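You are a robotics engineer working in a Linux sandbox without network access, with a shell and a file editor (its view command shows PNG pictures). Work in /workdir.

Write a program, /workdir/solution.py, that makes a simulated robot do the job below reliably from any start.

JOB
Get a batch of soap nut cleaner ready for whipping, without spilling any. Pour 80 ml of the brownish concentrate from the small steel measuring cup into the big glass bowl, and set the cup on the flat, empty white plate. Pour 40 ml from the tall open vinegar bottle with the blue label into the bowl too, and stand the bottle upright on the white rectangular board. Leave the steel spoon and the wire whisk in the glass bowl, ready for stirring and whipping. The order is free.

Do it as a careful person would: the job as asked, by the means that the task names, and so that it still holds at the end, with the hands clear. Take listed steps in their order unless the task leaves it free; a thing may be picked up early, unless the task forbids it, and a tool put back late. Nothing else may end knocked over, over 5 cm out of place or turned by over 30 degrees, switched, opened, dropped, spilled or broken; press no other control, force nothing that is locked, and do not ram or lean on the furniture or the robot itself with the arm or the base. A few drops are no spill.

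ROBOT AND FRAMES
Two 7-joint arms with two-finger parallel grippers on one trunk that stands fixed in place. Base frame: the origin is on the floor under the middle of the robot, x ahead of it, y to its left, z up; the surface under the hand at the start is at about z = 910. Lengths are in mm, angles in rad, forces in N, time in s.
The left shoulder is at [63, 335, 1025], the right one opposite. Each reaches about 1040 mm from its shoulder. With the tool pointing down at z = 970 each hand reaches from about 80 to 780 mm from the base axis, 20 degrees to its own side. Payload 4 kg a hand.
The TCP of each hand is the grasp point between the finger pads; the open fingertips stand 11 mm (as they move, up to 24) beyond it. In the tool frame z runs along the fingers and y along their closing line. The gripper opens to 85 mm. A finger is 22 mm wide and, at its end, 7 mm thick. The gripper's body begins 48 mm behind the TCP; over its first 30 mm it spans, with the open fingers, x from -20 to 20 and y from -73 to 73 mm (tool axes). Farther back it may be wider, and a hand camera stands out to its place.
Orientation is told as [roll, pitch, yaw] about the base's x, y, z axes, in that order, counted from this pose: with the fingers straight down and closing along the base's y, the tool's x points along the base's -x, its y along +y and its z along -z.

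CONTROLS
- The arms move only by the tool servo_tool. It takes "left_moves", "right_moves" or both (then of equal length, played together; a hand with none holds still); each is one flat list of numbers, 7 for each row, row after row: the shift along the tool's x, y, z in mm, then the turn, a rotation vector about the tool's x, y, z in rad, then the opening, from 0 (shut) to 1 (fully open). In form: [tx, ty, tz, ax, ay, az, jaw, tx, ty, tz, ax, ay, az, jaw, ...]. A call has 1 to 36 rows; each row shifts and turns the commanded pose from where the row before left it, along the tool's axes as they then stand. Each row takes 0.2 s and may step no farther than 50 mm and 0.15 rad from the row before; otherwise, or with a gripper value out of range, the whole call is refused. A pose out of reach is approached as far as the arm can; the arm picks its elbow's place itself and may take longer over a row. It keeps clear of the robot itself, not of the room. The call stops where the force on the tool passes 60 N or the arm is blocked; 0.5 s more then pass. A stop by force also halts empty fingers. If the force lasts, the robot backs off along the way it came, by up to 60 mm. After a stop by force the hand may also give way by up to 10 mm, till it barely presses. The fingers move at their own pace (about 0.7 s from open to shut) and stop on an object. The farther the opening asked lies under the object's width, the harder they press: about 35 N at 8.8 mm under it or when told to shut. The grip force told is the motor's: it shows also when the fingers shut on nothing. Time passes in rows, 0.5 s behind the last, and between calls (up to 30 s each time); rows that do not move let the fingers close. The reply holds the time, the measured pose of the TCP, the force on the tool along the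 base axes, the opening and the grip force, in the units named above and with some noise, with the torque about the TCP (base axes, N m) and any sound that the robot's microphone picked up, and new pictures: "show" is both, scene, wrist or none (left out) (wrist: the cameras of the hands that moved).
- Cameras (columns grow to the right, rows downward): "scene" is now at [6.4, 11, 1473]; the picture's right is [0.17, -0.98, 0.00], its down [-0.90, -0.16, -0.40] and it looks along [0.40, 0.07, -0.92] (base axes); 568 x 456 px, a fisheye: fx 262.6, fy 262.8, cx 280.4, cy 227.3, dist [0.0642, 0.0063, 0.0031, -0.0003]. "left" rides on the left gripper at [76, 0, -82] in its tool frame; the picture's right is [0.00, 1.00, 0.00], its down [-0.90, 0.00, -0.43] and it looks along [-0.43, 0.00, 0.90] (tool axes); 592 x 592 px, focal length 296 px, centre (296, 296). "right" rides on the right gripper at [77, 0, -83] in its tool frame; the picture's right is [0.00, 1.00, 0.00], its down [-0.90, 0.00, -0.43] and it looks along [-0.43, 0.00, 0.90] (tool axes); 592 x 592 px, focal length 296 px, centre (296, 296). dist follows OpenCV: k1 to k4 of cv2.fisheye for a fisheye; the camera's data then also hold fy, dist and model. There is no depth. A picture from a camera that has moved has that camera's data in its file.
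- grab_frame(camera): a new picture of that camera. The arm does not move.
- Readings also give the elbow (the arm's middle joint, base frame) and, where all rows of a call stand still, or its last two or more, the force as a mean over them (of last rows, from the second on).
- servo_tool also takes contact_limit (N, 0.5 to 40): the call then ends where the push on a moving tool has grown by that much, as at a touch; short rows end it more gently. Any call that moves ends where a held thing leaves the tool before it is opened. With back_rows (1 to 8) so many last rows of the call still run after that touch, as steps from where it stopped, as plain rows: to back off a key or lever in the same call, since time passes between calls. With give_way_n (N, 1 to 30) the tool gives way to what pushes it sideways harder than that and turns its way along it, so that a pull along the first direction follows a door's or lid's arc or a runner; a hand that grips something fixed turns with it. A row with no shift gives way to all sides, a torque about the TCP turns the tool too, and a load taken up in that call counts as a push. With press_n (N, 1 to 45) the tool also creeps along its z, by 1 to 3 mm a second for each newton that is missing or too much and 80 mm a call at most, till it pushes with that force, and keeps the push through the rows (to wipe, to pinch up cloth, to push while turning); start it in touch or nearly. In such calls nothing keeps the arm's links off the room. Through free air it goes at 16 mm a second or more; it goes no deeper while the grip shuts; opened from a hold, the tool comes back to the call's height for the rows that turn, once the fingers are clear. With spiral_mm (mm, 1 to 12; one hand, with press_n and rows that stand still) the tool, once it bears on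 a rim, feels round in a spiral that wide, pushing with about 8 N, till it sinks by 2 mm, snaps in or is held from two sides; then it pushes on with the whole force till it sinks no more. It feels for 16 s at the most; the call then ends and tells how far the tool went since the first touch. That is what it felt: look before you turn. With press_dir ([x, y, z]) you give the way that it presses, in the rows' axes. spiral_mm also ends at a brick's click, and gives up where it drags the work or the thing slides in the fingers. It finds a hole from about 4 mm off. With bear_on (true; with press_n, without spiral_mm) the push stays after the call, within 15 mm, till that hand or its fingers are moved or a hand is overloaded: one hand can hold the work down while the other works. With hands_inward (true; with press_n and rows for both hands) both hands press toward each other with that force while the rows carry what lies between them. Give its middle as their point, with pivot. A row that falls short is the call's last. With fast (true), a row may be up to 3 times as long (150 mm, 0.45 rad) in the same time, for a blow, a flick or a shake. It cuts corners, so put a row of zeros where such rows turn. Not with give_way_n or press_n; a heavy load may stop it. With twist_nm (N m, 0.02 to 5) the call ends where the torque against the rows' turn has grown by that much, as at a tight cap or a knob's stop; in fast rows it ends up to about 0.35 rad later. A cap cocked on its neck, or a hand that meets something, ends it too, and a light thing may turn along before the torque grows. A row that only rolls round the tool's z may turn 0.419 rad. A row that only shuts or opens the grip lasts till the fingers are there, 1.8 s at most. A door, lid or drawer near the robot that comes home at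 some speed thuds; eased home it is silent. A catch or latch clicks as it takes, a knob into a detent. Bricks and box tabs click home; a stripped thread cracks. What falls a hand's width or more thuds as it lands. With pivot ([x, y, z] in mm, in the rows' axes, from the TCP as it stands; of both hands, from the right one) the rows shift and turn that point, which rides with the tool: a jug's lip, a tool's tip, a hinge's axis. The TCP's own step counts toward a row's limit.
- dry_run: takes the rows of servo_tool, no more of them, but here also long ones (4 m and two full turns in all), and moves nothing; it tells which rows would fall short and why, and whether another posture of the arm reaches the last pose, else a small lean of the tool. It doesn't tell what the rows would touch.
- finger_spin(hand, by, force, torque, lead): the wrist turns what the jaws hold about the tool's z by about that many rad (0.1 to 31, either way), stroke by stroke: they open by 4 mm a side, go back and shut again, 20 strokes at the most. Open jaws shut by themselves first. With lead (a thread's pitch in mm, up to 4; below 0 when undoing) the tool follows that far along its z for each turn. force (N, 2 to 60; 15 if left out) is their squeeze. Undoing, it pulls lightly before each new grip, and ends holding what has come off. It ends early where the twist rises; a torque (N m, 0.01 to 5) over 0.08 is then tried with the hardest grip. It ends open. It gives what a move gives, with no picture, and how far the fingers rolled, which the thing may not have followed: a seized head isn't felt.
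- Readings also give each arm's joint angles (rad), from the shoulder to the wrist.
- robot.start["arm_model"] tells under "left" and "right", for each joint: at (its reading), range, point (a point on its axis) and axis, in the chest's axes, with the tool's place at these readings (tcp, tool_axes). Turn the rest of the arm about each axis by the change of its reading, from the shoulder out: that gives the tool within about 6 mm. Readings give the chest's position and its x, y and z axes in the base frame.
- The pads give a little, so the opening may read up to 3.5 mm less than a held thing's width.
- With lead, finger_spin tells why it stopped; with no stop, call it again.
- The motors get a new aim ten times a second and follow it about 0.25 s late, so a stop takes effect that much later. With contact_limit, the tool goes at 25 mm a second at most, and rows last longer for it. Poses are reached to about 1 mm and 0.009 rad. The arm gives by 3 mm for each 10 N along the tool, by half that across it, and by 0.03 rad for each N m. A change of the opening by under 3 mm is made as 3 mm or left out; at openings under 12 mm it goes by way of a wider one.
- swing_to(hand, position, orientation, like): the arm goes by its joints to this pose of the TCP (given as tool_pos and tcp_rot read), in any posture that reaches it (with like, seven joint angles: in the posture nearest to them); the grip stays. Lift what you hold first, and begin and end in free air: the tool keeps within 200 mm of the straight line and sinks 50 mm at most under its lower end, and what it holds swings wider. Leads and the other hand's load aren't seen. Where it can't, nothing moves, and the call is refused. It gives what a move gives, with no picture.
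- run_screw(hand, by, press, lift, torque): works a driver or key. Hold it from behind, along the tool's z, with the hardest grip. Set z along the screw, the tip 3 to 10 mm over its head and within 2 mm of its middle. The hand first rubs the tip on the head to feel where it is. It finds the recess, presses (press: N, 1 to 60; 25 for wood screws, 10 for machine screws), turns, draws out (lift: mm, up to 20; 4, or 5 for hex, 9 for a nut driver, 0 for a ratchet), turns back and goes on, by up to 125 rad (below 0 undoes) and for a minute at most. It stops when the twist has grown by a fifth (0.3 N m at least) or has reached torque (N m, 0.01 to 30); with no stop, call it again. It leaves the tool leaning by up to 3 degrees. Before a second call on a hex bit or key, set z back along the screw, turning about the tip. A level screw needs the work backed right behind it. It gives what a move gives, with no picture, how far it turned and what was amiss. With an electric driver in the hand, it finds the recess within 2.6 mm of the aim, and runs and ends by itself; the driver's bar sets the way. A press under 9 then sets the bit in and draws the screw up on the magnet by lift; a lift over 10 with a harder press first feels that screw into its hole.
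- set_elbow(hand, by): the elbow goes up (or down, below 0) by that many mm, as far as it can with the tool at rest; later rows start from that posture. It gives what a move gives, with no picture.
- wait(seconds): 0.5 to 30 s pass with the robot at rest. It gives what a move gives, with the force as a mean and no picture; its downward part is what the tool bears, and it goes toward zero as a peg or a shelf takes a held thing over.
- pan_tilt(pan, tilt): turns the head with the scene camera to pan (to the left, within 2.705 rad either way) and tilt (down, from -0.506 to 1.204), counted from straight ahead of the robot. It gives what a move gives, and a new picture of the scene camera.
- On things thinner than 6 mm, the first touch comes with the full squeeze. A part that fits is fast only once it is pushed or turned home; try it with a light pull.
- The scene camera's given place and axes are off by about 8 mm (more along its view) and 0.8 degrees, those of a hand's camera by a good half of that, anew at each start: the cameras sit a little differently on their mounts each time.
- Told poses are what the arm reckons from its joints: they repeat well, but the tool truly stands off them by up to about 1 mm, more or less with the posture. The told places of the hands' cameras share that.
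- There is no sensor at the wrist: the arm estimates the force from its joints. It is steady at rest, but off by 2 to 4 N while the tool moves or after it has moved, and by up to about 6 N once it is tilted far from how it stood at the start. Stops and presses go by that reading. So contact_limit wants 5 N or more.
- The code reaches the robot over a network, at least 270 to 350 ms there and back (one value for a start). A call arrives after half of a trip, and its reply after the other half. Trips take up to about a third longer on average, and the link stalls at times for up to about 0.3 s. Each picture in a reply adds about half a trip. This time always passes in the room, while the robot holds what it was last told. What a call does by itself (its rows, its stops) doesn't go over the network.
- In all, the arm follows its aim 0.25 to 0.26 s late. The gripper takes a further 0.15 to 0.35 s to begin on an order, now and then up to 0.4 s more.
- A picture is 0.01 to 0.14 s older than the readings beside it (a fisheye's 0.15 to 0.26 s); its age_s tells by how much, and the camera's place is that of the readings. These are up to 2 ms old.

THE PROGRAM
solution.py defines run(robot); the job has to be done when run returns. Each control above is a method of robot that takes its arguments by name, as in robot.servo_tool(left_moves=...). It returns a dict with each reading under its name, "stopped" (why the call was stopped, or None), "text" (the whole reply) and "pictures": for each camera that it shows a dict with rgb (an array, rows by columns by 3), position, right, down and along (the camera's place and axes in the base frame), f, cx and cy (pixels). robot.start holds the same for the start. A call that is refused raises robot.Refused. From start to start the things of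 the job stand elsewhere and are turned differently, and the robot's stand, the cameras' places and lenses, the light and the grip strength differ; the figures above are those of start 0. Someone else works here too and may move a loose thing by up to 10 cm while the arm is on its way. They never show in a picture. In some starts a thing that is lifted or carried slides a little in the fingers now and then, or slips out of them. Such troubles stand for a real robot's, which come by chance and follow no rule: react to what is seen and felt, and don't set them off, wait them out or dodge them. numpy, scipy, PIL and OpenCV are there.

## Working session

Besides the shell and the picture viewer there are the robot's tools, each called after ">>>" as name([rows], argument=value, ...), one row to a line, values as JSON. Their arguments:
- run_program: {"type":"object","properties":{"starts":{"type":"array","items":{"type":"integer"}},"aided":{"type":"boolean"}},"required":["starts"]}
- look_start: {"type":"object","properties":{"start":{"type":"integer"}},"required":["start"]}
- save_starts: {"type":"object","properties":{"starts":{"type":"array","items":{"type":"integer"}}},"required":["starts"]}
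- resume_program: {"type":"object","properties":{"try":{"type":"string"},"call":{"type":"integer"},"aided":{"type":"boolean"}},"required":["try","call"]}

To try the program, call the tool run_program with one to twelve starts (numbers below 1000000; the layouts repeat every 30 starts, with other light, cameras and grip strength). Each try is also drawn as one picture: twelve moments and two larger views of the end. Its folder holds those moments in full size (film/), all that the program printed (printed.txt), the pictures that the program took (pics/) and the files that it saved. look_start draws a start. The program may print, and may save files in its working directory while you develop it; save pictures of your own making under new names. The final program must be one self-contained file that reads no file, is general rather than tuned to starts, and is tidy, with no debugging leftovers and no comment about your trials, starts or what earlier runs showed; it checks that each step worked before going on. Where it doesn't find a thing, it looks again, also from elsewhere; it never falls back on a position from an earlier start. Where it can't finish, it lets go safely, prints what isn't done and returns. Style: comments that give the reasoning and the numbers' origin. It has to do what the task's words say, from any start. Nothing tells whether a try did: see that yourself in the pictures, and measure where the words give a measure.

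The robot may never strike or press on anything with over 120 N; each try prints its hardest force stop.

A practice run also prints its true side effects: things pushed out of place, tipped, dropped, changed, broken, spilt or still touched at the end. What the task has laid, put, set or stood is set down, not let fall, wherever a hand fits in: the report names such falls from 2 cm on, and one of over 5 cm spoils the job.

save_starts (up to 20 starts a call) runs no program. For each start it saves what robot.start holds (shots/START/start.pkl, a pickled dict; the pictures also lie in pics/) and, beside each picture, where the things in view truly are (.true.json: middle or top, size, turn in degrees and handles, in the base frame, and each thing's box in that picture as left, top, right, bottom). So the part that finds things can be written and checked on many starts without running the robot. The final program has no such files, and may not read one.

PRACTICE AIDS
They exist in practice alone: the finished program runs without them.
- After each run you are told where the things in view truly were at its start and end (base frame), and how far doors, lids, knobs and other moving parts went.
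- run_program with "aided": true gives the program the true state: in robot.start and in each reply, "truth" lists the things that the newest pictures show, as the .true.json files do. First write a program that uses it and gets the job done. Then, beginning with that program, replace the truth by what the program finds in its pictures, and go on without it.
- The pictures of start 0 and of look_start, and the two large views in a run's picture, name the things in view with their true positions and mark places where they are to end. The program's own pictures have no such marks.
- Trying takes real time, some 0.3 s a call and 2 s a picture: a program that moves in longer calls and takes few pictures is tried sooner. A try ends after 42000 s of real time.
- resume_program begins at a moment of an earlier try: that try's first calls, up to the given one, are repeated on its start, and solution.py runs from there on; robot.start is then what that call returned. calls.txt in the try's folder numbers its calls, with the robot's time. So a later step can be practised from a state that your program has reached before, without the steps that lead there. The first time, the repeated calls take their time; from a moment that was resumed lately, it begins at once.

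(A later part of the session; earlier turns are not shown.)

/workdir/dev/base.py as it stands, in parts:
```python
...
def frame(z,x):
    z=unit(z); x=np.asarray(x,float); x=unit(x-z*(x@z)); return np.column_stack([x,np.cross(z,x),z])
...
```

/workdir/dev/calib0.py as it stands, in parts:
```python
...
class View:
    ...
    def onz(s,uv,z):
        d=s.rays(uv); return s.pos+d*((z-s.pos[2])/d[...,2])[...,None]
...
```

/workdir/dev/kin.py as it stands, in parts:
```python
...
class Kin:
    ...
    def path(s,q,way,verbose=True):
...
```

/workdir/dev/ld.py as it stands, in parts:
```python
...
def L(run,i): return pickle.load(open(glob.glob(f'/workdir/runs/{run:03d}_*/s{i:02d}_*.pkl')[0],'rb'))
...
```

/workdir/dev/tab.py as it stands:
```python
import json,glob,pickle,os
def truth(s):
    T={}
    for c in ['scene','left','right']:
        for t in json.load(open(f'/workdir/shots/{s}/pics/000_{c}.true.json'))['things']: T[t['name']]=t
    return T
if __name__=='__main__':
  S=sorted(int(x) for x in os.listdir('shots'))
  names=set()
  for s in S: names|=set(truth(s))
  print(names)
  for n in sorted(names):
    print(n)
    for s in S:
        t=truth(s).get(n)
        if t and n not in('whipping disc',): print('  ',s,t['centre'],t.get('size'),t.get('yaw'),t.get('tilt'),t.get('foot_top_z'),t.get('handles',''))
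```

View /workdir/v/a.png

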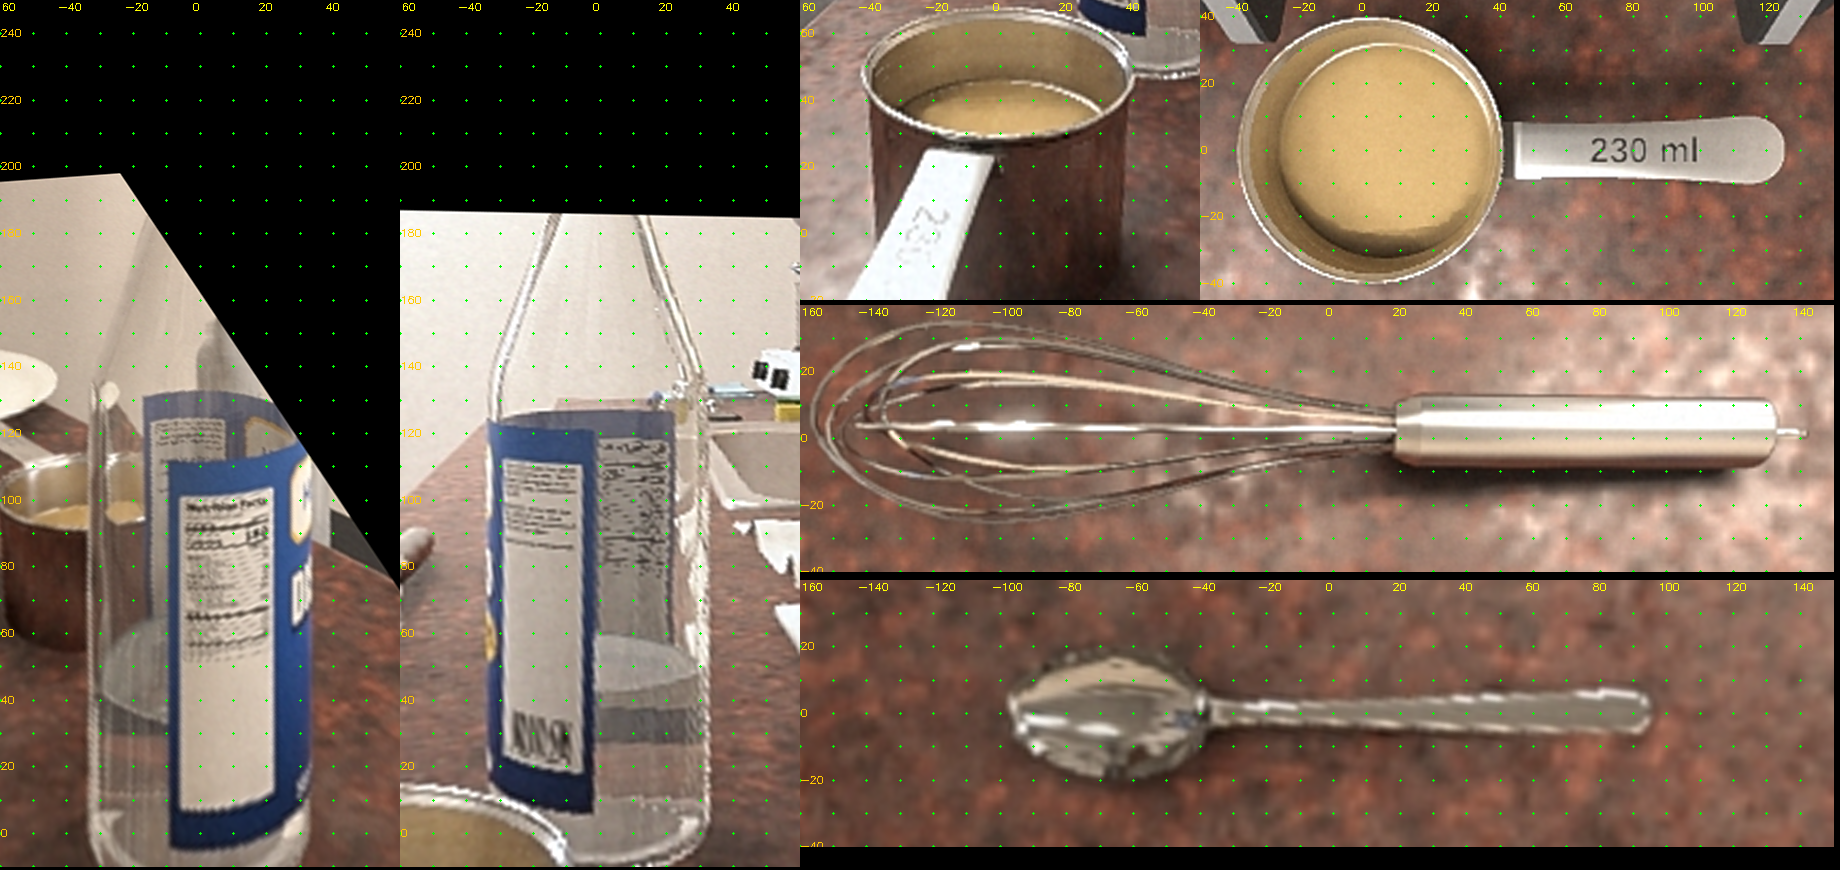

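View /workdir/v/b.png

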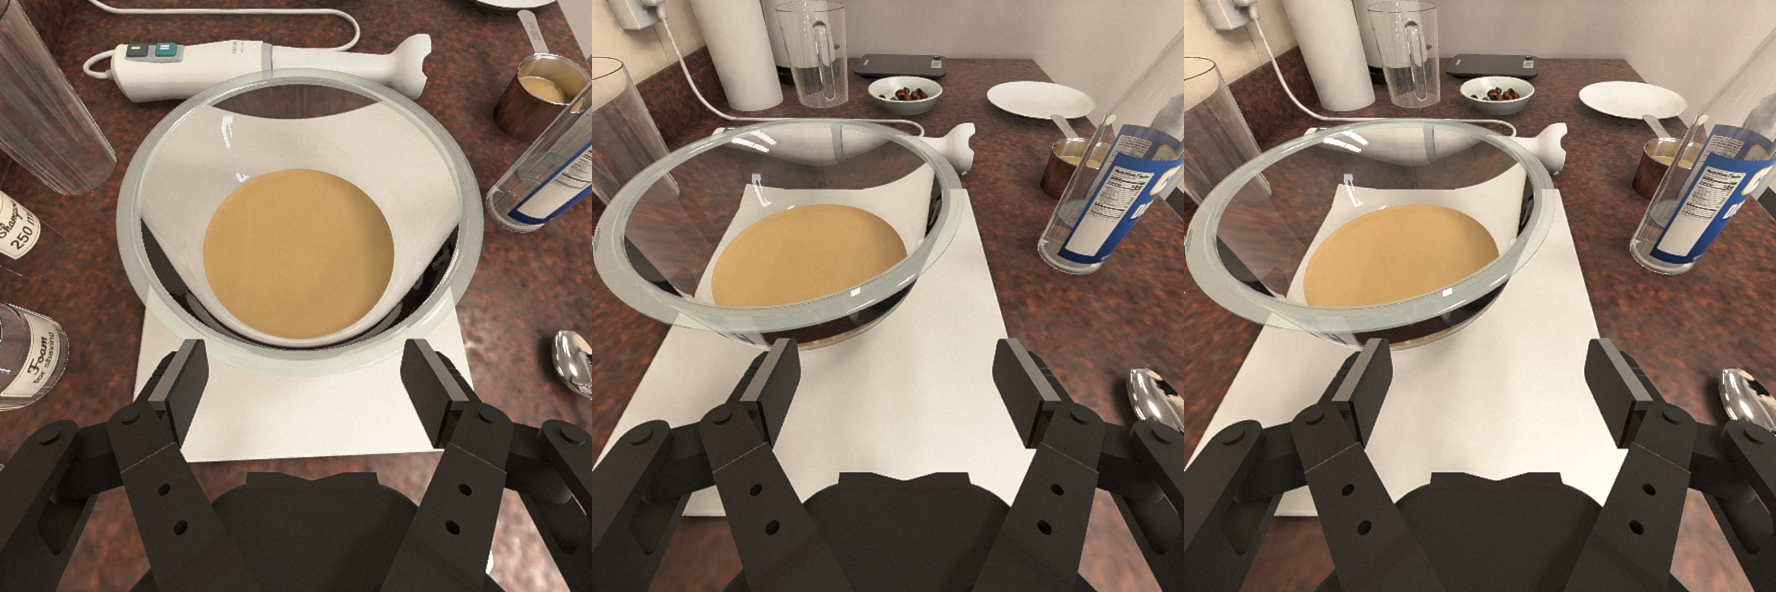

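```bash
cd /workdir; mkdir -p src; cat > src/a_head.py <<'E'
"""Gets a batch of soap nut cleaner ready for whipping.

The right hand pours, first from the measuring cup and then from the bottle.
Meanwhile the left hand's camera watches the liquid in the bowl: the bowl
flares, so the width of the surface tells how much has arrived, however full
the vessel was.  The left hand then leans the spoon and the whisk in the bowl.
They go in last because they would hide the surface.

Lengths are in mm, volumes in ml and angles in degrees unless marked otherwise.
"""
import itertools
from collections import namedtuple

import cv2
import numpy as np
from scipy import ndimage
from scipy.optimize import least_squares
from scipy.spatial.transform import Rotation

# The things' shapes, measured on rectified pictures of the hand cameras.
COUNTER = 910.0
BOARD_TOP = COUNTER + 8
BOARD_HALF = np.array([150.0, 180.0])
BOWL_RADIUS, BOWL_TOP = 124.0, BOARD_TOP + 105
PLATE_RADIUS, PLATE_TOP = 99.5, COUNTER + 20
CUP_RADIUS, CUP_HEIGHT = 39.0, 52.0
BOTTLE_RADIUS, BOTTLE_HEIGHT = 33.0, 233.0

UP = np.array([0.0, 0.0, 1.0])
TOOL_DOWN = np.diag([-1.0, 1.0, -1.0])  # the tool's axes at roll = pitch = yaw = 0
# A swing may sink by 50 mm; from here the fingers still pass over the bottle.
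SWING_HEIGHT = COUNTER + BOTTLE_HEIGHT + 95


class Trouble(Exception):
    """A step could not be done as planned."""


# ---------------------------------------------------------------- geometry

def unit(vector):
    return np.asarray(vector, float) / np.linalg.norm(vector)


def heading(azimuth):
    """The level unit vector at this angle from the base's x."""
    return np.array([np.cos(np.radians(azimuth)), np.sin(np.radians(azimuth)), 0.0])


def azimuth_of(vector):
    return float(np.degrees(np.arctan2(vector[1], vector[0])))


def wrapped(angle):
    return (angle + 180) % 360 - 180


def at_height(point, z):
    return np.array([point[0], point[1], z], float)


def apart(a, b):
    """The distance of two points seen from above."""
    return float(np.hypot(a[0] - b[0], a[1] - b[1]))


def rotation(rotvec):
    return cv2.Rodrigues(np.asarray(rotvec, float))[0]


def rotvec_of(matrix):
    return Rotation.from_matrix(matrix).as_rotvec()


def tipped(azimuth, angle):
    """The rotation that leans an upright thing's top toward this azimuth."""
    return rotation(heading(azimuth + 90) * np.radians(angle))


class Pose(namedtuple("Pose", "p R")):
    """A place and three axes (the columns of R)."""

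    def times(self, other):
        return Pose(self.p + self.R @ other.p, self.R @ other.R)

    def inverse(self):
        return Pose(-self.R.T @ self.p, self.R.T)

    def points(self, local):
        return np.asarray(local, float) @ self.R.T + self.p

    def shifted(self, by):
        return Pose(self.p + by, self.R)

    def at_height(self, z):
        return Pose(at_height(self.p, z), self.R)

    def gap_to(self, other):
        """How far the other pose is away, in mm and in rad."""
        return np.linalg.norm(other.p - self.p), np.linalg.norm(rotvec_of(self.R.T @ other.R))


def upright(point, azimuth):
    """The pose of a standing thing whose x points along this azimuth."""
    return Pose(np.asarray(point, float), rotation(UP * np.radians(azimuth)))


def tool_pose(point, azimuth, dip, camera_on_top=True):
    """The fingers point along the azimuth and dip that far under the horizon."""
    level, dip = heading(azimuth), np.radians(dip)
    z = level * np.cos(dip) - UP * np.sin(dip)
    x = (level * np.sin(dip) + UP * np.cos(dip)) * (1 if camera_on_top else -1)
    return Pose(np.asarray(point, float), np.column_stack([x, np.cross(z, x), z]))


def camera_pose(point, azimuth, dip):
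    """The tool pose that puts the hand's camera at this point."""
    pose = tool_pose(point, azimuth, dip)
    return pose.shifted(-pose.R @ [77.0, 0.0, -83.0])


def steps_along(start, way, step, turn):
    """Poses from the start through the way, at most step mm and turn rad apart."""
    for goal in way:
        spin = rotvec_of(start.R.T @ goal.R)
        count = int(max(np.linalg.norm(goal.p - start.p) / step, np.linalg.norm(spin) / turn)) + 1
        for share in np.arange(1, count + 1) / count:
            yield Pose(start.p + share * (goal.p - start.p), start.R @ rotation(share * spin))
        start = goal


E
cat > src/b_arm.py <<'E'
# ---------------------------------------------------------------- the arms

# Balls (x, y, z, radius in the tool frame) that cover knuckles, palm, wrist
# and the camera's housing.
HAND_BALLS = np.array(
    [[0, y, -62, 22] for y in (-52, 52)] + [[0, y, -90, 22] for y in (-40, 40)]
    + [[0, 0, -80, 32], [0, 0, -120, 42]] + [[0, 0, z, 48] for z in (-170, -215, -260, -310)]
    + [[80, y, -95, 22] for y in (-45, -15, 15, 45)], float)
LINK_RADIUS = 55.0


def clearance(balls, obstacles):
    """The least gap between balls and upright cylinders (x, y, radius, top)."""
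    obstacles = np.asarray(obstacles, float)
    beside = np.linalg.norm(balls[:, None, :2] - obstacles[:, :2], axis=2) - obstacles[:, 2]
    above = balls[:, None, 2] - obstacles[:, 3]
    outside = np.hypot(np.maximum(beside, 0), np.maximum(above, 0))
    return float((outside + np.minimum(np.maximum(beside, above), 0) - balls[:, None, 3]).min())


class Kinematics:
    """Foretells the postures that rows lead to.

    The robot keeps clear of itself only, and its elbow may drift into a joint's
    stop halfway through a pour, so whole ways are tried on this model first.
    """

    def __init__(self, start, side):
        model = start["arm_model"][side]
        chest = np.array(start["chest position"])
        self.home = np.array(model["at"])
        self.low, self.high = np.array(model["range"]).T
        self.pivots = np.array(model["point"]) + chest
        self.axes = np.array([unit(axis) for axis in model["axis"]])
        self.tool = Pose(np.array(model["tcp"]) + chest, np.array(model["tool_axes"]).T)

    def forward(self, joints):
        """The tool's pose, and each joint's pivot and axis."""
        turn, shift, pivots, axes = np.eye(3), np.zeros(3), [], []
        for pivot, axis, angle in zip(self.pivots, self.axes, joints - self.home):
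            pivots.append(turn @ pivot + shift)
            axes.append(turn @ axis)
            turn = turn @ rotation(axis * angle)
            shift = pivots[-1] - turn @ pivot
        return Pose(shift, turn).times(self.tool), np.array(pivots), np.array(axes)

    def solve(self, goal, joints):
        """The joints nearest to the given ones that reach the goal, or None."""
        for _ in range(12):
            pose, pivots, axes = self.forward(joints)
            # 300 mm, the hand's length, weigh as much as one rad.
            error = np.r_[(goal.p - pose.p) / 300, rotvec_of(goal.R @ pose.R.T)]
            if np.linalg.norm(error) < 0.004:
                return joints
            jacobian = np.vstack([np.cross(axes, pose.p - pivots).T / 300, axes.T])
            change = jacobian.T @ np.linalg.solve(jacobian @ jacobian.T + 1e-3 * np.eye(6), error)
            joints = joints + change * min(1, 0.4 / np.abs(change).max())
        return None

    def posture(self, goal, swivel):
        """Joints for the goal with the elbow leant outward by swivel from straight up.

        Shoulder and wrist are nearly ball joints of z-y-z angles, which gives
        a first guess in closed form.
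        """
        shoulder, elbow, wrist = self.pivots[[1, 3, 5]]
        upper, fore = np.linalg.norm(elbow - shoulder), np.linalg.norm(wrist - elbow)
        span = goal.p - goal.R[:, 2] * np.linalg.norm(self.tool.p - wrist) - shoulder
        cosine = (span @ span - upper ** 2 - fore ** 2) / (2 * upper * fore)
        if abs(cosine) >= 1:
            return None
        bend, along = np.arccos(cosine), unit(span)
        lean = rotation(-along * np.radians(swivel) * np.sign(shoulder[1]))
        hinge = lean @ unit(np.cross(UP, along))
        rise = np.arctan2(fore * np.sin(bend), upper + fore * cosine)
        link = rotation(-hinge * rise) @ along
        arm = np.column_stack([np.cross(hinge, link), hinge, link])
        signs = np.ones(7)
        links = [UP, elbow - shoulder, wrist - elbow, self.tool.R[:, 2]]
        signs[::2] = np.sign((self.axes[::2] * links).sum(axis=1))
        chain = np.eye(3)
        for index, angle in enumerate(signs * self.home):
            chain = chain @ rotation([0, angle, 0] if index % 2 else [0, 0, angle])
        hand = (arm @ rotation([0, bend, 0])).T @ goal.R @ self.tool.R.T @ chain
        first, last = Rotation.from_matrix([arm, hand]).as_euler("ZYZ")
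        return self.solve(goal, signs * np.r_[first, bend, last])

    def margin(self, joints):
        """How far (rad) the tightest joint is from its stop, or the arm from stretched."""
        return min(np.minimum(joints - self.low, self.high - joints).min(), joints[3] - 0.3)

    def balls(self, joints, gap):
        """Balls that cover the forearm and the hand with its fingers this far open."""
        pose, pivots, _ = self.forward(joints)
        fingers = [[0, side * (gap / 2 + out), z, radius] for side in (-1, 1)
                   for out, z, radius in ((2, 2, 11), (10, -27, 16))]
        local = np.vstack([HAND_BALLS, fingers])
        forearm = np.linspace(pivots[3], pivots[5], 6)
        return np.vstack([np.c_[pose.points(local[:, :3]), local[:, 3]],
                          np.c_[forearm, np.full(6, LINK_RADIUS)]])

    def rate(self, joints, legs, floor=0.0):
        """How safely the legs (way, obstacles, finger gap) can be run from these joints.

        1 stands for 0.3 rad of room in every joint and 25 mm around the arm,
        0 or less for a way that fails.  Gives up once under the floor.
        """
        if joints is None:
            return -1.0
        pose, worst = self.forward(joints)[0], 1.0
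        for way, obstacles, gap in legs:
            for pose in steps_along(pose, way, 50, 0.2):
                joints = self.solve(pose, joints)
                if joints is None:
                    return -1.0
                room = clearance(self.balls(joints, gap), obstacles)
                worst = min(worst, self.margin(joints) / 0.3, room / 25)
                if worst <= floor:
                    return worst
        return worst


class Arm:
    """Moves one arm through poses given in the base frame."""

    def __init__(self, robot, side, readings):
        self.robot, self.side, self.readings = robot, side, readings
        self.model = Kinematics(robot.start, side)
        self.opening = 1.0
        self.aim = self.pose

    def read(self, name):
        return np.array(self.readings[f"{self.side}_{name}"], float)

    @property
    def pose(self):
        turn = Rotation.from_euler("xyz", self.read("tcp_rot")).as_matrix()
        return Pose(self.read("tool_pos"), turn @ TOOL_DOWN)

    @property
    def joints(self):
        return self.read("joint angles")

    @property
    def gap(self):
        return float(self.read("finger_gap"))

    def play(self, rows, **options):
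        """Runs the rows and tells why they stopped, if they did."""
        for first in range(0, len(rows), 36):
            moves = [float(value) for row in rows[first:first + 36] for value in row]
            self.readings.update(self.robot.servo_tool(**{f"{self.side}_moves": moves}, **options))
            if self.readings["stopped"]:
                break
        return self.readings["stopped"]

    def rows(self, start, way, step, turn):
        rows = []
        for pose in steps_along(start, way, step, turn):
            change = start.inverse().times(pose)
            rows.append([*change.p, *rotvec_of(change.R), self.opening])
            start = pose
        return rows

    def try_move(self, *way, step=40.0, turn=0.13, **options):
        """Goes along the way and tells why it stopped, if it did."""
        stopped = self.play(self.rows(self.aim, way, step, turn), **options)
        # Rows count from the commanded pose, which is lost after a stop or a miss.
        shift, spin = self.pose.gap_to(way[-1])
        self.aim = self.pose if stopped or shift > 4 or spin > 0.03 else way[-1]
        return stopped

    def move(self, *way, **options):
        stopped = self.try_move(*way, **options)
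        shift, spin = self.pose.gap_to(way[-1])
        if stopped or shift > 8 or spin > 0.06:
            raise Trouble(f"the {self.side} arm ended {shift:.0f} mm short ({stopped})")

    def swing(self, pose, joints):
        angles = Rotation.from_matrix(pose.R @ TOOL_DOWN).as_euler("xyz")
        self.readings.update(self.robot.swing_to(
            hand=self.side, position=pose.p.tolist(), orientation=angles.tolist(),
            like=joints.tolist()))
        self.aim = self.pose

    def set_gap(self, gap):
        """Drives the fingers to this opening; 0 grips as hard as they can."""
        self.opening = float(np.clip(gap / 85, 0, 1))
        self.play([[0, 0, 0, 0, 0, 0, self.opening]] * 3)

    def wait(self, seconds):
        self.readings.update(self.robot.wait(seconds=seconds))


E
cat > dev/p1.py <<'E'
import sys,pickle,time; sys.path.insert(0,'/workdir/dev')
exec(open('/workdir/src/a_head.py').read()+open('/workdir/src/b_arm.py').read())
from tab import truth
np.set_printoptions(suppress=True,linewidth=200,precision=2)
START=pickle.load(open('/workdir/shots/0/start.pkl','rb'))
KL,KR=Kinematics(START,'left'),Kinematics(START,'right')
def show(K,q,way,obs,gap=85):
    pose=K.forward(q)[0]
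    for g in way:
        m=9;c=999
        for pose in steps_along(pose,[g],50,.2):
            q=K.solve(pose,q)
            if q is None: print('fail',g.p); return
            m=min(m,K.margin(q)); c=min(c,clearance(K.balls(q,gap),obs))
        print(g.p.round(),'m %.2f c %.0f'%(m,c),q,K.forward(q)[1][[3,5]].round().tolist())
    return q
CUPG=tool_pose([-72,0,50],0,45)
def cup_pour(bowl,h,side,th):
    t=h+side; R=tipped(t,th)@upright([0,0,0],h).R
    lip=at_height(bowl,np.interp(th,[0,60],[1095,1050]))-heading(t)*10-heading(90)*15
    return Pose(lip-R@(heading(side)*39+UP*52),R)
def bot_pour(bowl,t,side,th):
    R=tipped(t,th)@upright([0,0,0],t-side).R
    lip=at_height(bowl,np.interp(th,[0,30,45,60,80,90],[1275,1255,1175,1128,1083,1068]))-heading(t)*35
    return Pose(lip-R@(UP*233),R)
if __name__=='__main__':
  for s in (0,2,20):
    T=truth(s); bowl=np.array(T['glass bowl']['centre']); b=at_height(T['vinegar bottle']['centre'],910); c=at_height(T['measuring cup']['centre'],910)+[0,43.5,0]; pl=at_height(T['side plate']['centre'],915)
    obs=[[*bowl[:2],124,1023]]; ob=[[*b[:2],33,1065],[*b[:2],16,1143]]
    for az in(-90,-70,-50):
        W=camera_pose(at_height(bowl,1195)-130*heading(az),az,47)
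        print('watch',az,[round(KL.rate(KL.posture(W.at_height(1238).shifted(-100*heading(-20)),sw),[([W],obs+ob,85)]),2) for sw in(-20,0,20,40)])
    for h,side in itertools.product((30,45,60,80),(-90,-60,60,90)):
        G=upright(c,90).times(CUPG); P=upright(pl,90).times(CUPG)
        way=[G,G.at_height(1100)]+[cup_pour(bowl,h,side,th).times(CUPG) for th in(0,30,60,85,60,30,0)]+[P.at_height(1100),P]
        print('cup',h,side,[round(KR.rate(KR.posture(G.at_height(1238),sw),[(way,obs+ob,30)]),2) for sw in(-20,0,20,40)])
    for t,side in itertools.product((0,20,40),(-70,-50,-30)):
        BG=tool_pose([0,0,100],0,22); G=upright(b,90).times(BG); P=upright(at_height(bowl,918)+[-108,-138,0],75).times(BG)
        way=[G.shifted(-80*heading(90)),G,G.at_height(1140)]+[bot_pour(bowl,t,side,th).times(BG) for th in(0,30,60,80,100,80,60,30,0)]+[P.at_height(1140),P]
        print('bot',t,side,[round(KR.rate(KR.posture(way[0].at_height(1238),sw),[(way,obs,70)]),2) for sw in(-20,0,20,40)])
E
time python3 dev/p1.py | sed 's/np.float64//g'
```

```text
watch -90 [(0.21), (0.68), 1.0, 1.0]
watch -70 [1.0, 1.0, 1.0, 1.0]
watch -50 [1.0, (-0.4), 1.0, 1.0]
cup 30 -90 [-0.17, (-0.46), -0.17, -0.17]
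cup 30 -60 [-0.21, (-0.46), -0.23, -0.23]
cup 30 60 [(-0.0), (-0.46), (0.24), (0.24)]
cup 30 90 [-0.44, (-0.46), -0.44, -0.44]
cup 45 -90 [-0.07, (-0.46), -0.07, -0.07]
cup 45 -60 [(-0.02), (-0.46), -1.0, -1.0]
cup 45 60 [(-0.03), (-0.46), (0.97), 1.0]
cup 45 90 [-0.82, (-0.46), -0.82, -0.82]
cup 60 -90 [-0.05, (-0.46), -0.05, -0.05]
cup 60 -60 [(-0.04), (-0.46), -1.0, -1.0]
cup 60 60 [(-0.08), (-0.46), (0.95), 1.0]
cup 60 90 [-0.11, (-0.46), -0.11, -0.11]
cup 80 -90 [(-0.1), (-0.46), (-0.18), (-0.19)]
cup 80 -60 [(-0.0), (-0.46), -1.0, -1.0]
cup 80 60 [(-0.01), (-0.46), 0.88, 0.88]
cup 80 90 [(-0.55), (-0.46), -0.07, -0.07]
bot 0 -70 [-0.01, -0.01, -0.01, -0.01]
bot 0 -50 [(0.14), 0.31, 0.31, 0.31]
bot 0 -30 [(-0.16), (-0.7), (-0.19), 0.72]
bot 20 -70 [(-0.15), -0.01, -0.01, -0.01]
bot 20 -50 [(-0.22), (-0.17), (0.13), (0.18)]
bot 20 -30 [(-0.6), -1.0, -1.0, -1.0]
bot 40 -70 [(-0.16), (-0.13), -0.01, -0.01]
bot 40 -50 [(-0.23), (-0.02), (-0.41), (-0.39)]
bot 40 -30 [(-0.26), (-0.19), (-0.04), (-0.02)]
watch -90 [(-0.17), (0.13), (0.34), (0.47)]
watch -70 [(0.88), 1.0, 1.0, 1.0]
watch -50 [1.0, 1.0, 1.0, 1.0]
cup 30 -90 [-0.11, -0.11, -0.11, -0.11]
cup 30 -60 [(-0.08), (0.03), (0.42), (0.41)]
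cup 30 60 [-1.0, -1.0, -1.0, -1.0]
cup 30 90 [-0.17, -0.17, -0.17, -0.17]
cup 45 -90 [-0.07, -0.07, -0.07, -0.07]
cup 45 -60 [(-0.46), (-0.55), (-0.59), (-0.6)]
cup 45 60 [(-0.2), (0.13), (0.69), (0.72)]
cup 45 90 [-0.15, -0.15, -0.15, -0.15]
cup 60 -90 [-0.05, -0.05, -0.05, -0.05]
cup 60 -60 [-1.0, -1.0, -1.0, -1.0]
cup 60 60 [(-0.09), (0.13), (0.68), (0.72)]
cup 60 90 [-0.11, -0.11, -0.11, -0.11]
cup 80 -90 [(-0.06), (-0.15), (-0.2), (-0.21)]
cup 80 -60 [-1.0, -1.0, -1.0, -1.0]
cup 80 60 [(-0.02), (0.16), (0.66), (0.71)]
cup 80 90 [(-0.28), -0.06, -0.07, -0.07]
bot 0 -70 [-0.01, -0.01, (-0.01), -0.01]
bot 0 -50 [0.31, 0.31, 0.31, 0.31]
bot 0 -30 [(-0.2), (-0.16), (-0.29), (-0.2)]
bot 20 -70 [-0.01, -0.01, (-0.25), -0.01]
bot 20 -50 [-1.0, -1.0, (-0.04), -1.0]
bot 20 -30 [(-0.01), -1.0, (-0.08), (-0.01)]
bot 40 -70 [-1.0, -1.0, (-0.57), -1.0]
bot 40 -50 [(-0.02), (-0.07), (-0.18), (-0.16)]
bot 40 -30 [-1.0, -1.0, (-0.02), -1.0]
watch -90 [(0.49), 1.0, 1.0, 1.0]
watch -70 [1.0, 1.0, 1.0, 1.0]
watch -50 [1.0, (-0.1), 1.0, 1.0]
cup 30 -90 [(-0.0), (-0.49), -0.76, -0.76]
cup 30 -60 [(-0.0), (-0.49), -0.36, -0.36]
cup 30 60 [(-0.0), (-0.49), (-0.04), (-0.69)]
cup 30 90 [(-0.0), (-0.49), -0.58, -0.58]
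cup 45 -90 [(-0.0), (-0.49), -0.07, -0.07]
cup 45 -60 [(-0.0), (-0.49), (-0.0), (-0.18)]
cup 45 60 [(-0.0), (-0.49), (-0.28), 0.34]
cup 45 90 [(-0.0), (-0.49), -0.18, -0.18]
cup 60 -90 [(-0.0), (-0.49), -0.05, -0.05]
cup 60 -60 [(-0.0), (-0.49), (-0.35), -1.0]
cup 60 60 [(-0.0), (-0.49), (-0.32), 0.09]
cup 60 90 [(-0.0), (-0.49), (-0.17), -0.11]
cup 80 -90 [(-0.0), (-0.49), (-0.03), -0.04]
cup 80 -60 [(-0.0), (-0.49), (-0.5), (-0.53)]
cup 80 60 [(-0.0), (-0.49), (-0.37), 0.55]
cup 80 90 [(-0.0), (-0.49), (-0.59), -0.07]
bot 0 -70 [-0.01, -0.01, -0.01, -0.01]
bot 0 -50 [(0.02), 0.31, 0.31, 0.31]
bot 0 -30 [(-0.13), (-2.21), (-0.73), 0.65]
bot 20 -70 [(-0.14), -0.01, -0.01, -0.01]
bot 20 -50 [(-0.25), (0.15), 0.31, 0.31]
bot 20 -30 [(-0.45), (-0.08), (0.19), (0.09)]
bot 40 -70 [(-0.11), (-0.01), -0.01, -0.01]
bot 40 -50 [(-0.09), (-0.08), (-0.34), (-0.29)]
bot 40 -30 [(-0.09), (-0.4), (-0.22), (-0.2)]
real	0m5.928s
user	0m5.904s
sys	0m0.108s
```

```bash
cd /workdir; cat > dev/p2.py <<'E'
from p1 import *
SW=(20,35,50)
for t in (-20,0,60,80,100,120,140,160):
  o=f'{t:4d} '
  for side in (-60,-45,30,45,60,75):
    r=[]
    for s in (0,2,20,14):
        T=truth(s); bowl=np.array(T['glass bowl']['centre']); b=at_height(T['vinegar bottle']['centre'],910)
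        obs=[[*bowl[:2],124,1013]]
        BG=tool_pose([0,0,100],0,22); G=upright(b,80).times(BG); P=upright(at_height(bowl,918)+[-108,-138,0],75).times(BG)
        way=[G.shifted(-80*heading(80)),G,G.at_height(1140)]+[bot_pour(bowl,t,side,th).times(BG) for th in(0,30,60,80,100,80,60,30,0)]+[P.at_height(1140),P]
        r.append(max(KR.rate(KR.posture(way[0].at_height(1238),sw),[(way,obs,70)]) for sw in SW))
    o+=f'|{side}: '+' '.join('%.1f'%max(x,0) for x in r)
  print(o)
T=truth(0); bowl=np.array(T['glass bowl']['centre']); b=at_height(T['vinegar bottle']['centre'],910)
G=upright(b,80).times(BG);P=upright(at_height(bowl,918)+[-108,-138,0],75).times(BG);obs=[[*bowl[:2],124,1023]]
way=[G.shifted(-80*heading(80)),G,G.at_height(1140)]+[bot_pour(bowl,100,45,th).times(BG) for th in(0,30,60,80,100)]
show(KR,KR.posture(way[0].at_height(1238),35),way,obs)
from calib0 import View,L
print(View(L(5,1)).onz([[478,155],[495,5],[590,165],[540,143],[385,70]],930))
E
cd dev; python3 p2.py
```

```text
 -20 |-60: 0.5 0.5 0.5 0.5|-45: 0.6 0.7 0.5 0.6|30: 0.0 0.0 0.0 0.0|45: 0.0 0.0 0.0 0.0|60: 0.0 0.0 0.0 0.0|75: 0.0 0.0 0.0 0.0
   0 |-60: 0.5 0.5 0.5 0.5|-45: 0.6 0.7 0.5 0.6|30: 0.0 0.0 0.0 0.0|45: 0.0 0.0 0.0 0.0|60: 0.0 0.0 0.0 0.0|75: 0.0 0.0 0.0 0.0
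  60 |-60: 0.0 0.0 0.0 0.0|-45: 0.0 0.0 0.0 0.0|30: 0.0 0.0 0.0 0.0|45: 0.0 0.0 0.0 0.0|60: 0.0 0.1 0.0 0.0|75: 0.0 0.2 0.0 0.1
  80 |-60: 0.0 0.0 0.0 0.0|-45: 0.0 0.0 0.0 0.0|30: 0.6 0.0 0.5 0.6|45: 0.0 0.7 0.0 0.6|60: 0.1 0.5 0.5 0.2|75: 0.2 0.2 0.2 0.2
 100 |-60: 0.0 0.0 0.0 0.0|-45: 0.0 0.0 0.0 0.0|30: 0.6 0.4 0.5 0.6|45: 0.6 0.7 0.5 0.6|60: 0.5 0.5 0.5 0.5|75: 0.2 0.2 0.2 0.2
 120 |-60: 0.0 0.0 0.0 0.0|-45: 0.0 0.0 0.0 0.0|30: 0.6 0.0 0.5 0.6|45: 0.6 0.7 0.5 0.6|60: 0.5 0.5 0.5 0.5|75: 0.2 0.2 0.2 0.2
 140 |-60: 0.0 0.0 0.0 0.0|-45: 0.0 0.0 0.0 0.0|30: 0.0 0.0 0.1 0.0|45: 0.6 0.0 0.5 0.6|60: 0.5 0.5 0.5 0.5|75: 0.2 0.2 0.2 0.2
 160 |-60: 0.0 0.0 0.0 0.0|-45: 0.0 0.0 0.0 0.0|30: 0.0 0.0 0.0 0.0|45: 0.0 0.0 0.0 0.0|60: 0.2 0.0 0.5 0.5|75: 0.2 0.2 0.2 0.2
[ 379.  -45. 1010.] m 0.17 c 125 [-0.88  1.06 -1.54  2.36 -1.01 -0.01  2.22] [[282.0, -618.0, 1236.0], [329.0, -328.0, 1126.0]]
[ 393.   34. 1010.] m 0.20 c 76 [-0.58  1.22 -1.64  2.29 -0.98 -0.35  2.16] [[381.0, -557.0, 1175.0], [343.0, -249.0, 1126.0]]
[ 393.   34. 1140.] m 0.30 c 80 [-0.82  0.45 -1.46  2.08 -1.19  0.47  1.93] [[174.0, -469.0, 1406.0], [343.0, -249.0, 1256.0]]
[ 641.   66. 1142.] m 0.51 c 106 [-0.21  0.59 -0.92  1.63 -1.17  0.13  1.73] [[283.0, -387.0, 1377.0], [476.0, -170.0, 1258.0]]
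[ 653.    0. 1140.] m 0.95 c 89 [ 0.4   0.35 -0.01  1.47 -0.45  0.53  1.07] [[196.0, -278.0, 1419.0], [473.0, -151.0, 1342.0]]
[ 661.  -48. 1062.] m 1.02 c 6 [0.79 0.44 0.37 1.51 0.12 0.54 0.79] [[192.0, -205.0, 1404.0], [462.0, -84.0, 1295.0]]
[ 664.  -63. 1060.] m 1.06 c 16 [1.02 0.54 0.57 1.44 0.39 0.68 0.68] [[181.0, -146.0, 1383.0], [450.0, -21.0, 1280.0]]
[ 664.  -63. 1091.] m 1.02 c 36 [1.15 0.66 0.68 1.32 0.58 0.9  0.7 ] [[171.0, -95.0, 1356.0], [438.0, 48.0, 1271.0]]
[[ 493.32 -542.23  930.  ]
 [ 664.96 -543.24  930.  ]
 [ 481.17 -693.68  930.  ]
 [ 508.33 -622.5   930.  ]
 [ 593.74 -412.62  930.  ]]
```

```bash
cd /workdir; cat > dev/e3.py <<'E'
CUPG=tool_pose([-72,0,50],0,45)
BG=tool_pose([0,0,100],0,22)
def cup_pour(bowl,h,side,th):
    t=h+side; R=tipped(t,th)@upright([0,0,0],h).R
    lip=at_height(bowl,np.interp(th,[0,60],[1095,1050]))-heading(t)*25
    return Pose(lip-R@(heading(side)*39+UP*52),R).times(CUPG)
def bot_pour(bowl,t,side,th):
    R=tipped(t,th)@upright([0,0,0],t-side).R
    lip=at_height(bowl,np.interp(th,[0,30,45,60,80,90],[1275,1255,1185,1138,1086,1068]))-heading(t)*35
    return Pose(lip-R@(UP*233),R).times(BG)
def run(robot):
    np.set_printoptions(suppress=True,precision=2,linewidth=200)
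    rd=dict(robot.start); Lf=Arm(robot,'left',rd); R=Arm(robot,'right',rd)
    T={t['name']:t for t in robot.start['truth']}
    bowl=np.array(T['glass bowl']['centre']); b=at_height(T['vinegar bottle']['centre'],910); c=at_height(T['measuring cup']['centre'],910)+[0,43.5,0]; pl=at_height(T['side plate']['centre'],912)
    scale=at_height(bowl,922)+[-45,-718,0]
    def snap(cam,tag,names=()):
        rep=robot.grab_frame(camera=cam); print('SNAP',cam,tag,rd['t'],[(t['name'],t['centre'],t['yaw'],t['tilt']) for t in rep['truth'] if t['name'] in names])
    def st(tag): print(tag,rd['t'],R.pose.p,np.array(R.pose.gap_to(R.aim))*[1,57.3],R.joints,R.read('contact_force'),R.gap,R.read('gripper_force'))
    def weigh(P,gap):
        R.move(P.shifted(UP*20),step=25); print(R.try_move(P,step=3,contact_limit=7)); st('down'); P=R.pose
        R.set_gap(gap); snap('scene','scale'); snap('right','scale',['measuring cup','vinegar bottle'])
        if gap>80: R.move(P.shifted(-P.R[:,2]*90)); snap('right','scale'); R.move(P,step=20)
        else: R.move(P.shifted([-30,-40,50]).shifted([30,40,0]),P.shifted([-30,-40,50])); snap('right','scale'); R.move(P.shifted(UP*50),P,step=20)
        R.set_gap(0); st('regrip')
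    W=camera_pose(at_height(bowl,1195)-130*heading(-70),-70,47)
    H=W.at_height(1238).shifted(-100*heading(-20)); Lf.swing(H,Lf.model.posture(H,30)); snap('left','cal')
    Lf.move(camera_pose(at_height(bowl,1300)+[-30,10,0],-20,62)); snap('left','cal')
    Lf.move(W); snap('left','watch')
    G=upright(c,90).times(CUPG); H=G.at_height(1238); R.swing(H,R.model.posture(H,35)); st('swung')
    R.set_gap(45); R.move(G.shifted(UP*50)); snap('right','cup')
    print(robot.dry_run(right_moves=[float(v) for r in R.rows(R.aim,[G],40,.1) for v in r]))
    print(robot.dry_run(right_moves=[float(v) for r in R.rows(R.aim,[G.shifted([900,0,0])],45,.1) for v in r]))
    R.move(G,step=15); R.set_gap(0); st('grip'); snap('right','held',['measuring cup'])
    R.move(G.at_height(1060),step=12); st('lift'); snap('right','held',['measuring cup'])
    S=upright(scale,0).times(CUPG)
    R.move(S.at_height(1060),step=20,turn=.08); weigh(S,45)
    R.move(S.at_height(1100),step=15); R.move(cup_pour(bowl,50,60,0),step=20,turn=.08); snap('left','c0',['measuring cup'])
    for th in (20,28,34,40,46,52,58,64,70,80):
        R.move(cup_pour(bowl,50,60,th),turn=.03); st(f'cup {th}')
        snap('left',f'c{th}')
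        if th in (46,58): snap('left',f'c{th}'); snap('right',f'c{th}')
        R.wait(4); snap('left',f'c{th}w',['measuring cup'])
    R.move(*[cup_pour(bowl,50,60,th) for th in(60,30,0)])
    R.move(S.at_height(1100),step=25); weigh(S,45)
    P=upright(pl,60).times(CUPG)
    R.move(S.at_height(1060),P.at_height(1060),P.shifted(UP*20),step=25); print(R.try_move(P,step=3,contact_limit=7)); st('plate'); R.set_gap(45); snap('right','plate',['measuring cup']); R.move(P.at_height(1238))
    G=upright(b,80).times(BG); A=G.shifted(-85*heading(80)); H=A.at_height(1238)
    R.set_gap(85); R.swing(H,R.model.posture(H,35)); R.move(A.at_height(1085)); snap('right','bottle'); R.move(A); snap('right','bottle'); R.move(G,step=15); R.set_gap(0); st('grip'); snap('right','held',['vinegar bottle'])
    R.move(G.at_height(1140),step=20); st('lift'); snap('right','held',['vinegar bottle'])
    S=upright(scale,-20).times(BG); V=upright(at_height(bowl,1040)+[0,-330,0],25).times(BG)
    R.move(V,S.at_height(1140),step=30); weigh(S,85)
    R.move(S.at_height(1140),V,*[bot_pour(bowl,105,48,th) for th in (0,15,30,45,60,70)],step=30,turn=.08); snap('left','b70',['vinegar bottle']); snap('scene','b70')
    for th in (80,85,87,88,89,90,91,92,93,95):
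        R.move(bot_pour(bowl,105,48,th),turn=.03); st(f'bot {th}')
        snap('left',f'b{th}')
        if th in (90,91,92): snap('left',f'b{th}'); R.wait(2); snap('left',f'b{th}')
        R.wait(6); snap('left',f'b{th}w',['vinegar bottle'])
    snap('right','pour')
    R.move(*[bot_pour(bowl,105,48,th) for th in (80,60,45,30,15,0)],V,S.at_height(1140),step=30); snap('left','end'); weigh(S,85)
    P=upright(at_height(bowl,914)+[-106,-140,0],70).times(BG)
    R.move(S.at_height(1140),V,P.at_height(1140),P.shifted(UP*20),step=25); print(R.try_move(P,step=3,contact_limit=7)); st('board'); R.set_gap(85); R.move(R.pose.shifted(-85*heading(70)+UP*30)); snap('right','end',['vinegar bottle'])
    Lf.move(camera_pose(at_height(bowl,1300)+[-30,10,0],-20,62)); snap('left','cal')
E
cat src/a_head.py src/b_arm.py dev/e3.py > solution.py
```

```text
(no output)
```

>>> run_program(starts=[0], aided=true)

```text
start 0: the program ran to its end; ended at 369 s after 184 calls; force stops 0; side effects: spilled 3 ml, and the words allow no drop; picture: runs/006_start0/film.png
truly, at the start (base frame, mm): measuring cup middle [350.0, -142.0, 936.0], turned -90.0 degrees; glass bowl middle [635.0, 100.0, 970.0], turned -90.0 degrees; side plate middle [317.0, -391.0, 920.0], turned -108.0 degrees; vinegar bottle middle [393.0, 34.0, 1026.0], turned -117.0 degrees; white board middle [635.0, 100.0, 914.0], turned -88.0 degrees; spoon middle [381.0, 269.0, 919.0], turned -83.0 degrees; whisk middle [280.0, 280.0, 937.0], turned -90.0 degrees; whipping disc middle [497.0, -143.0, 942.0], turned to -0.0 degrees (shut 0.0, open 360.0); blender foot middle [574.0, -143.0, 941.0], turned -90.0 degrees; lid middle [420.0, 450.0, 919.0], turned -90.0 degrees
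truly, at the end (base frame, mm): measuring cup middle [295.0, -427.0, 942.0], turned -120.0 degrees; glass bowl middle [635.0, 100.0, 970.0], turned -90.0 degrees; side plate middle [317.0, -391.0, 920.0], turned -108.0 degrees; vinegar bottle middle [530.0, -38.0, 1034.0], turned -125.0 degrees; white board middle [635.0, 100.0, 914.0], turned -88.0 degrees; spoon middle [381.0, 269.0, 919.0], turned -83.0 degrees; whisk middle [280.0, 280.0, 937.0], turned -90.0 degrees; whipping disc middle [497.0, -143.0, 942.0], turned to -0.0 degrees (shut 0.0, open 360.0); blender foot middle [574.0, -143.0, 941.0], turned -90.0 degrees; stick blender middle [766.0, -144.0, 938.0], turned -90.0 degrees; blender high speed button middle [785.0, -142.0, 964.0], slid to -0.0 (shut 0.0, open 3.0); soap nut middle [575.0, -400.0, 923.0], turned -90.0 degrees; soap nut middle [541.0, -415.0, 923.0], turned -90.0 degrees; soap nut dish middle [580.0, -410.0, 925.0], turned -90.0 degrees; blender low speed button middle [818.0, -142.0, 964.0], slid to -0.0 (shut 0.0, open 3.0); blender cord middle [771.0, -269.0, 926.0]
truly, parts that move: whipping disc turns from 0 (shut) to 360 (open) degrees: -0 at the start, -0 to -0 on the way, -0 at the end; spray bottle trigger turns from 0 (shut) to 20 (open) degrees: -0 at the start, -0 to -0 on the way, -0 at the end; blender high speed button slides from 0 (shut) to 3 (open) mm: -0 at the start, -0 to -0 on the way, -0 at the end; top drawer slides from 0 (shut) to 635 (open) mm: 0 at the start, 0 to 0 on the way, 0 at the end; kettle switch turns from 0 (shut) to 14 (open) degrees: 0 at the start, 0 to 0 on the way, 0 at the end; kitchen scale tare button slides from 0 (shut) to 2 (open) mm: -0 at the start, -0 to -0 on the way, -0 at the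 end; blender low speed button slides from 0 (shut) to 3 (open) mm: -0 at the start, -0 to -0 on the way, -0 at the end; kettle lid turns from 0 (shut) to 82 (open) degrees: -0 at the start, -0 to -0 on the way, -0 at the end
[]
SNAP left b88w 260.9 [('vinegar bottle', [674.0, -45.0, 1064.0], -164.0, 88)]
bot 89 262.4 [ 676.1  -61.5 1065.9] [2.95 0.33] [1.12 0.59 0.7  1.49 0.49 0.59 0.7 ] [ 0.5  0.4 -3.9] 63.6 35.1
SNAP left b89 262.4 []
SNAP left b89w 269.8 [('vinegar bottle', [674.0, -45.0, 1064.0], -164.0, 89)]
bot 90 271.3 [ 677.2  -61.9 1065.8] [2.57 0.42] [1.13 0.6  0.7  1.48 0.5  0.6  0.7 ] [ 1.  -0.8 -3.4] 63.6 34.6
SNAP left b90 271.3 []
SNAP left b90 271.3 []
SNAP left b90 275.1 []
SNAP left b90w 282.4 [('vinegar bottle', [674.0, -46.0, 1064.0], -165.0, 90)]
bot 91 284.1 [ 676.6  -61.9 1068.2] [2.85 0.4 ] [1.13 0.6  0.71 1.47 0.51 0.62 0.7 ] [ 0.8 -0.6 -2.5] 63.1 35.2
SNAP left b91 284.1 []
SNAP left b91 284.1 []
SNAP left b91 287.8 []
SNAP left b91w 295.2 [('vinegar bottle', [674.0, -46.0, 1066.0], -165.0, 91)]
bot 92 296.7 [ 677.2  -62.  1070.3] [2.67 0.33] [1.15 0.61 0.72 1.47 0.52 0.62 0.69] [ 1.  -1.8 -3.8] 63.1 34.6
SNAP left b92 296.7 []
SNAP left b92 296.7 []
SNAP left b92 300.6 []
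SNAP left b92w 307.8 [('vinegar bottle', [674.0, -46.0, 1068.0], -166.0, 92)]
bot 93 309.4 [ 676.5  -61.7 1073. ] [2.78 0.32] [1.15 0.61 0.73 1.47 0.53 0.63 0.69] [ 0.   0.1 -2. ] 63.1 34.4
SNAP left b93 309.4 []
SNAP left b93w 316.9 [('vinegar bottle', [674.0, -46.0, 1070.0], -166.0, 93)]
bot 95 318.6 [ 676.2  -61.  1078.1] [2.73 0.38] [1.16 0.62 0.73 1.45 0.55 0.66 0.7 ] [ 0.8 -1.2 -2.6] 63.1 34.5
SNAP left b95 318.6 []
SNAP left b95w 325.9 [('vinegar bottle', [674.0, -45.0, 1075.0], -167.0, 95)]
SNAP right pour 325.9 []
SNAP left end 337.6 []
stopped in row 7 (right hand): the force on the tool changed by as much as was asked; the commanded pose now lies on the row's line, as far along as the tool got
down 342.8 [ 588.5 -618.1 1028.6] [0. 0.] [-1.5   1.02 -1.49  2.19 -0.63 -0.86  1.41] [-1.8 -1.5  0.7] 63.1 35.1
SNAP scene scale 345.4 []
SNAP right scale 345.4 [('measuring cup', [295.0, -427.0, 942.0], -120.0, 0), ('vinegar bottle', [590.0, -619.0, 1044.0], 145.0, 0)]
SNAP right scale 347.7 []
regrip 352.1 [ 589.3 -618.4 1027.8] [1.17 0.13] [-1.5   1.02 -1.49  2.19 -0.63 -0.86  1.41] [-0.5 -0.8  3.6] 63.1 34.9
stopped in row 7 (right hand): the force on the tool changed by as much as was asked; the commanded pose now lies on the row's line, as far along as the tool got
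board 362.3 [ 530.2  -39.5 1017.8] [0. 0.] [-0.73  1.   -1.34  2.04 -0.9   0.09  2.05] [ 0.3 -0.1 -3.6] 63.1 34.4
SNAP right end 365.6 [('vinegar bottle', [530.0, -38.0, 1034.0], -125.0, 0)]
SNAP left cal 368.4 []
```

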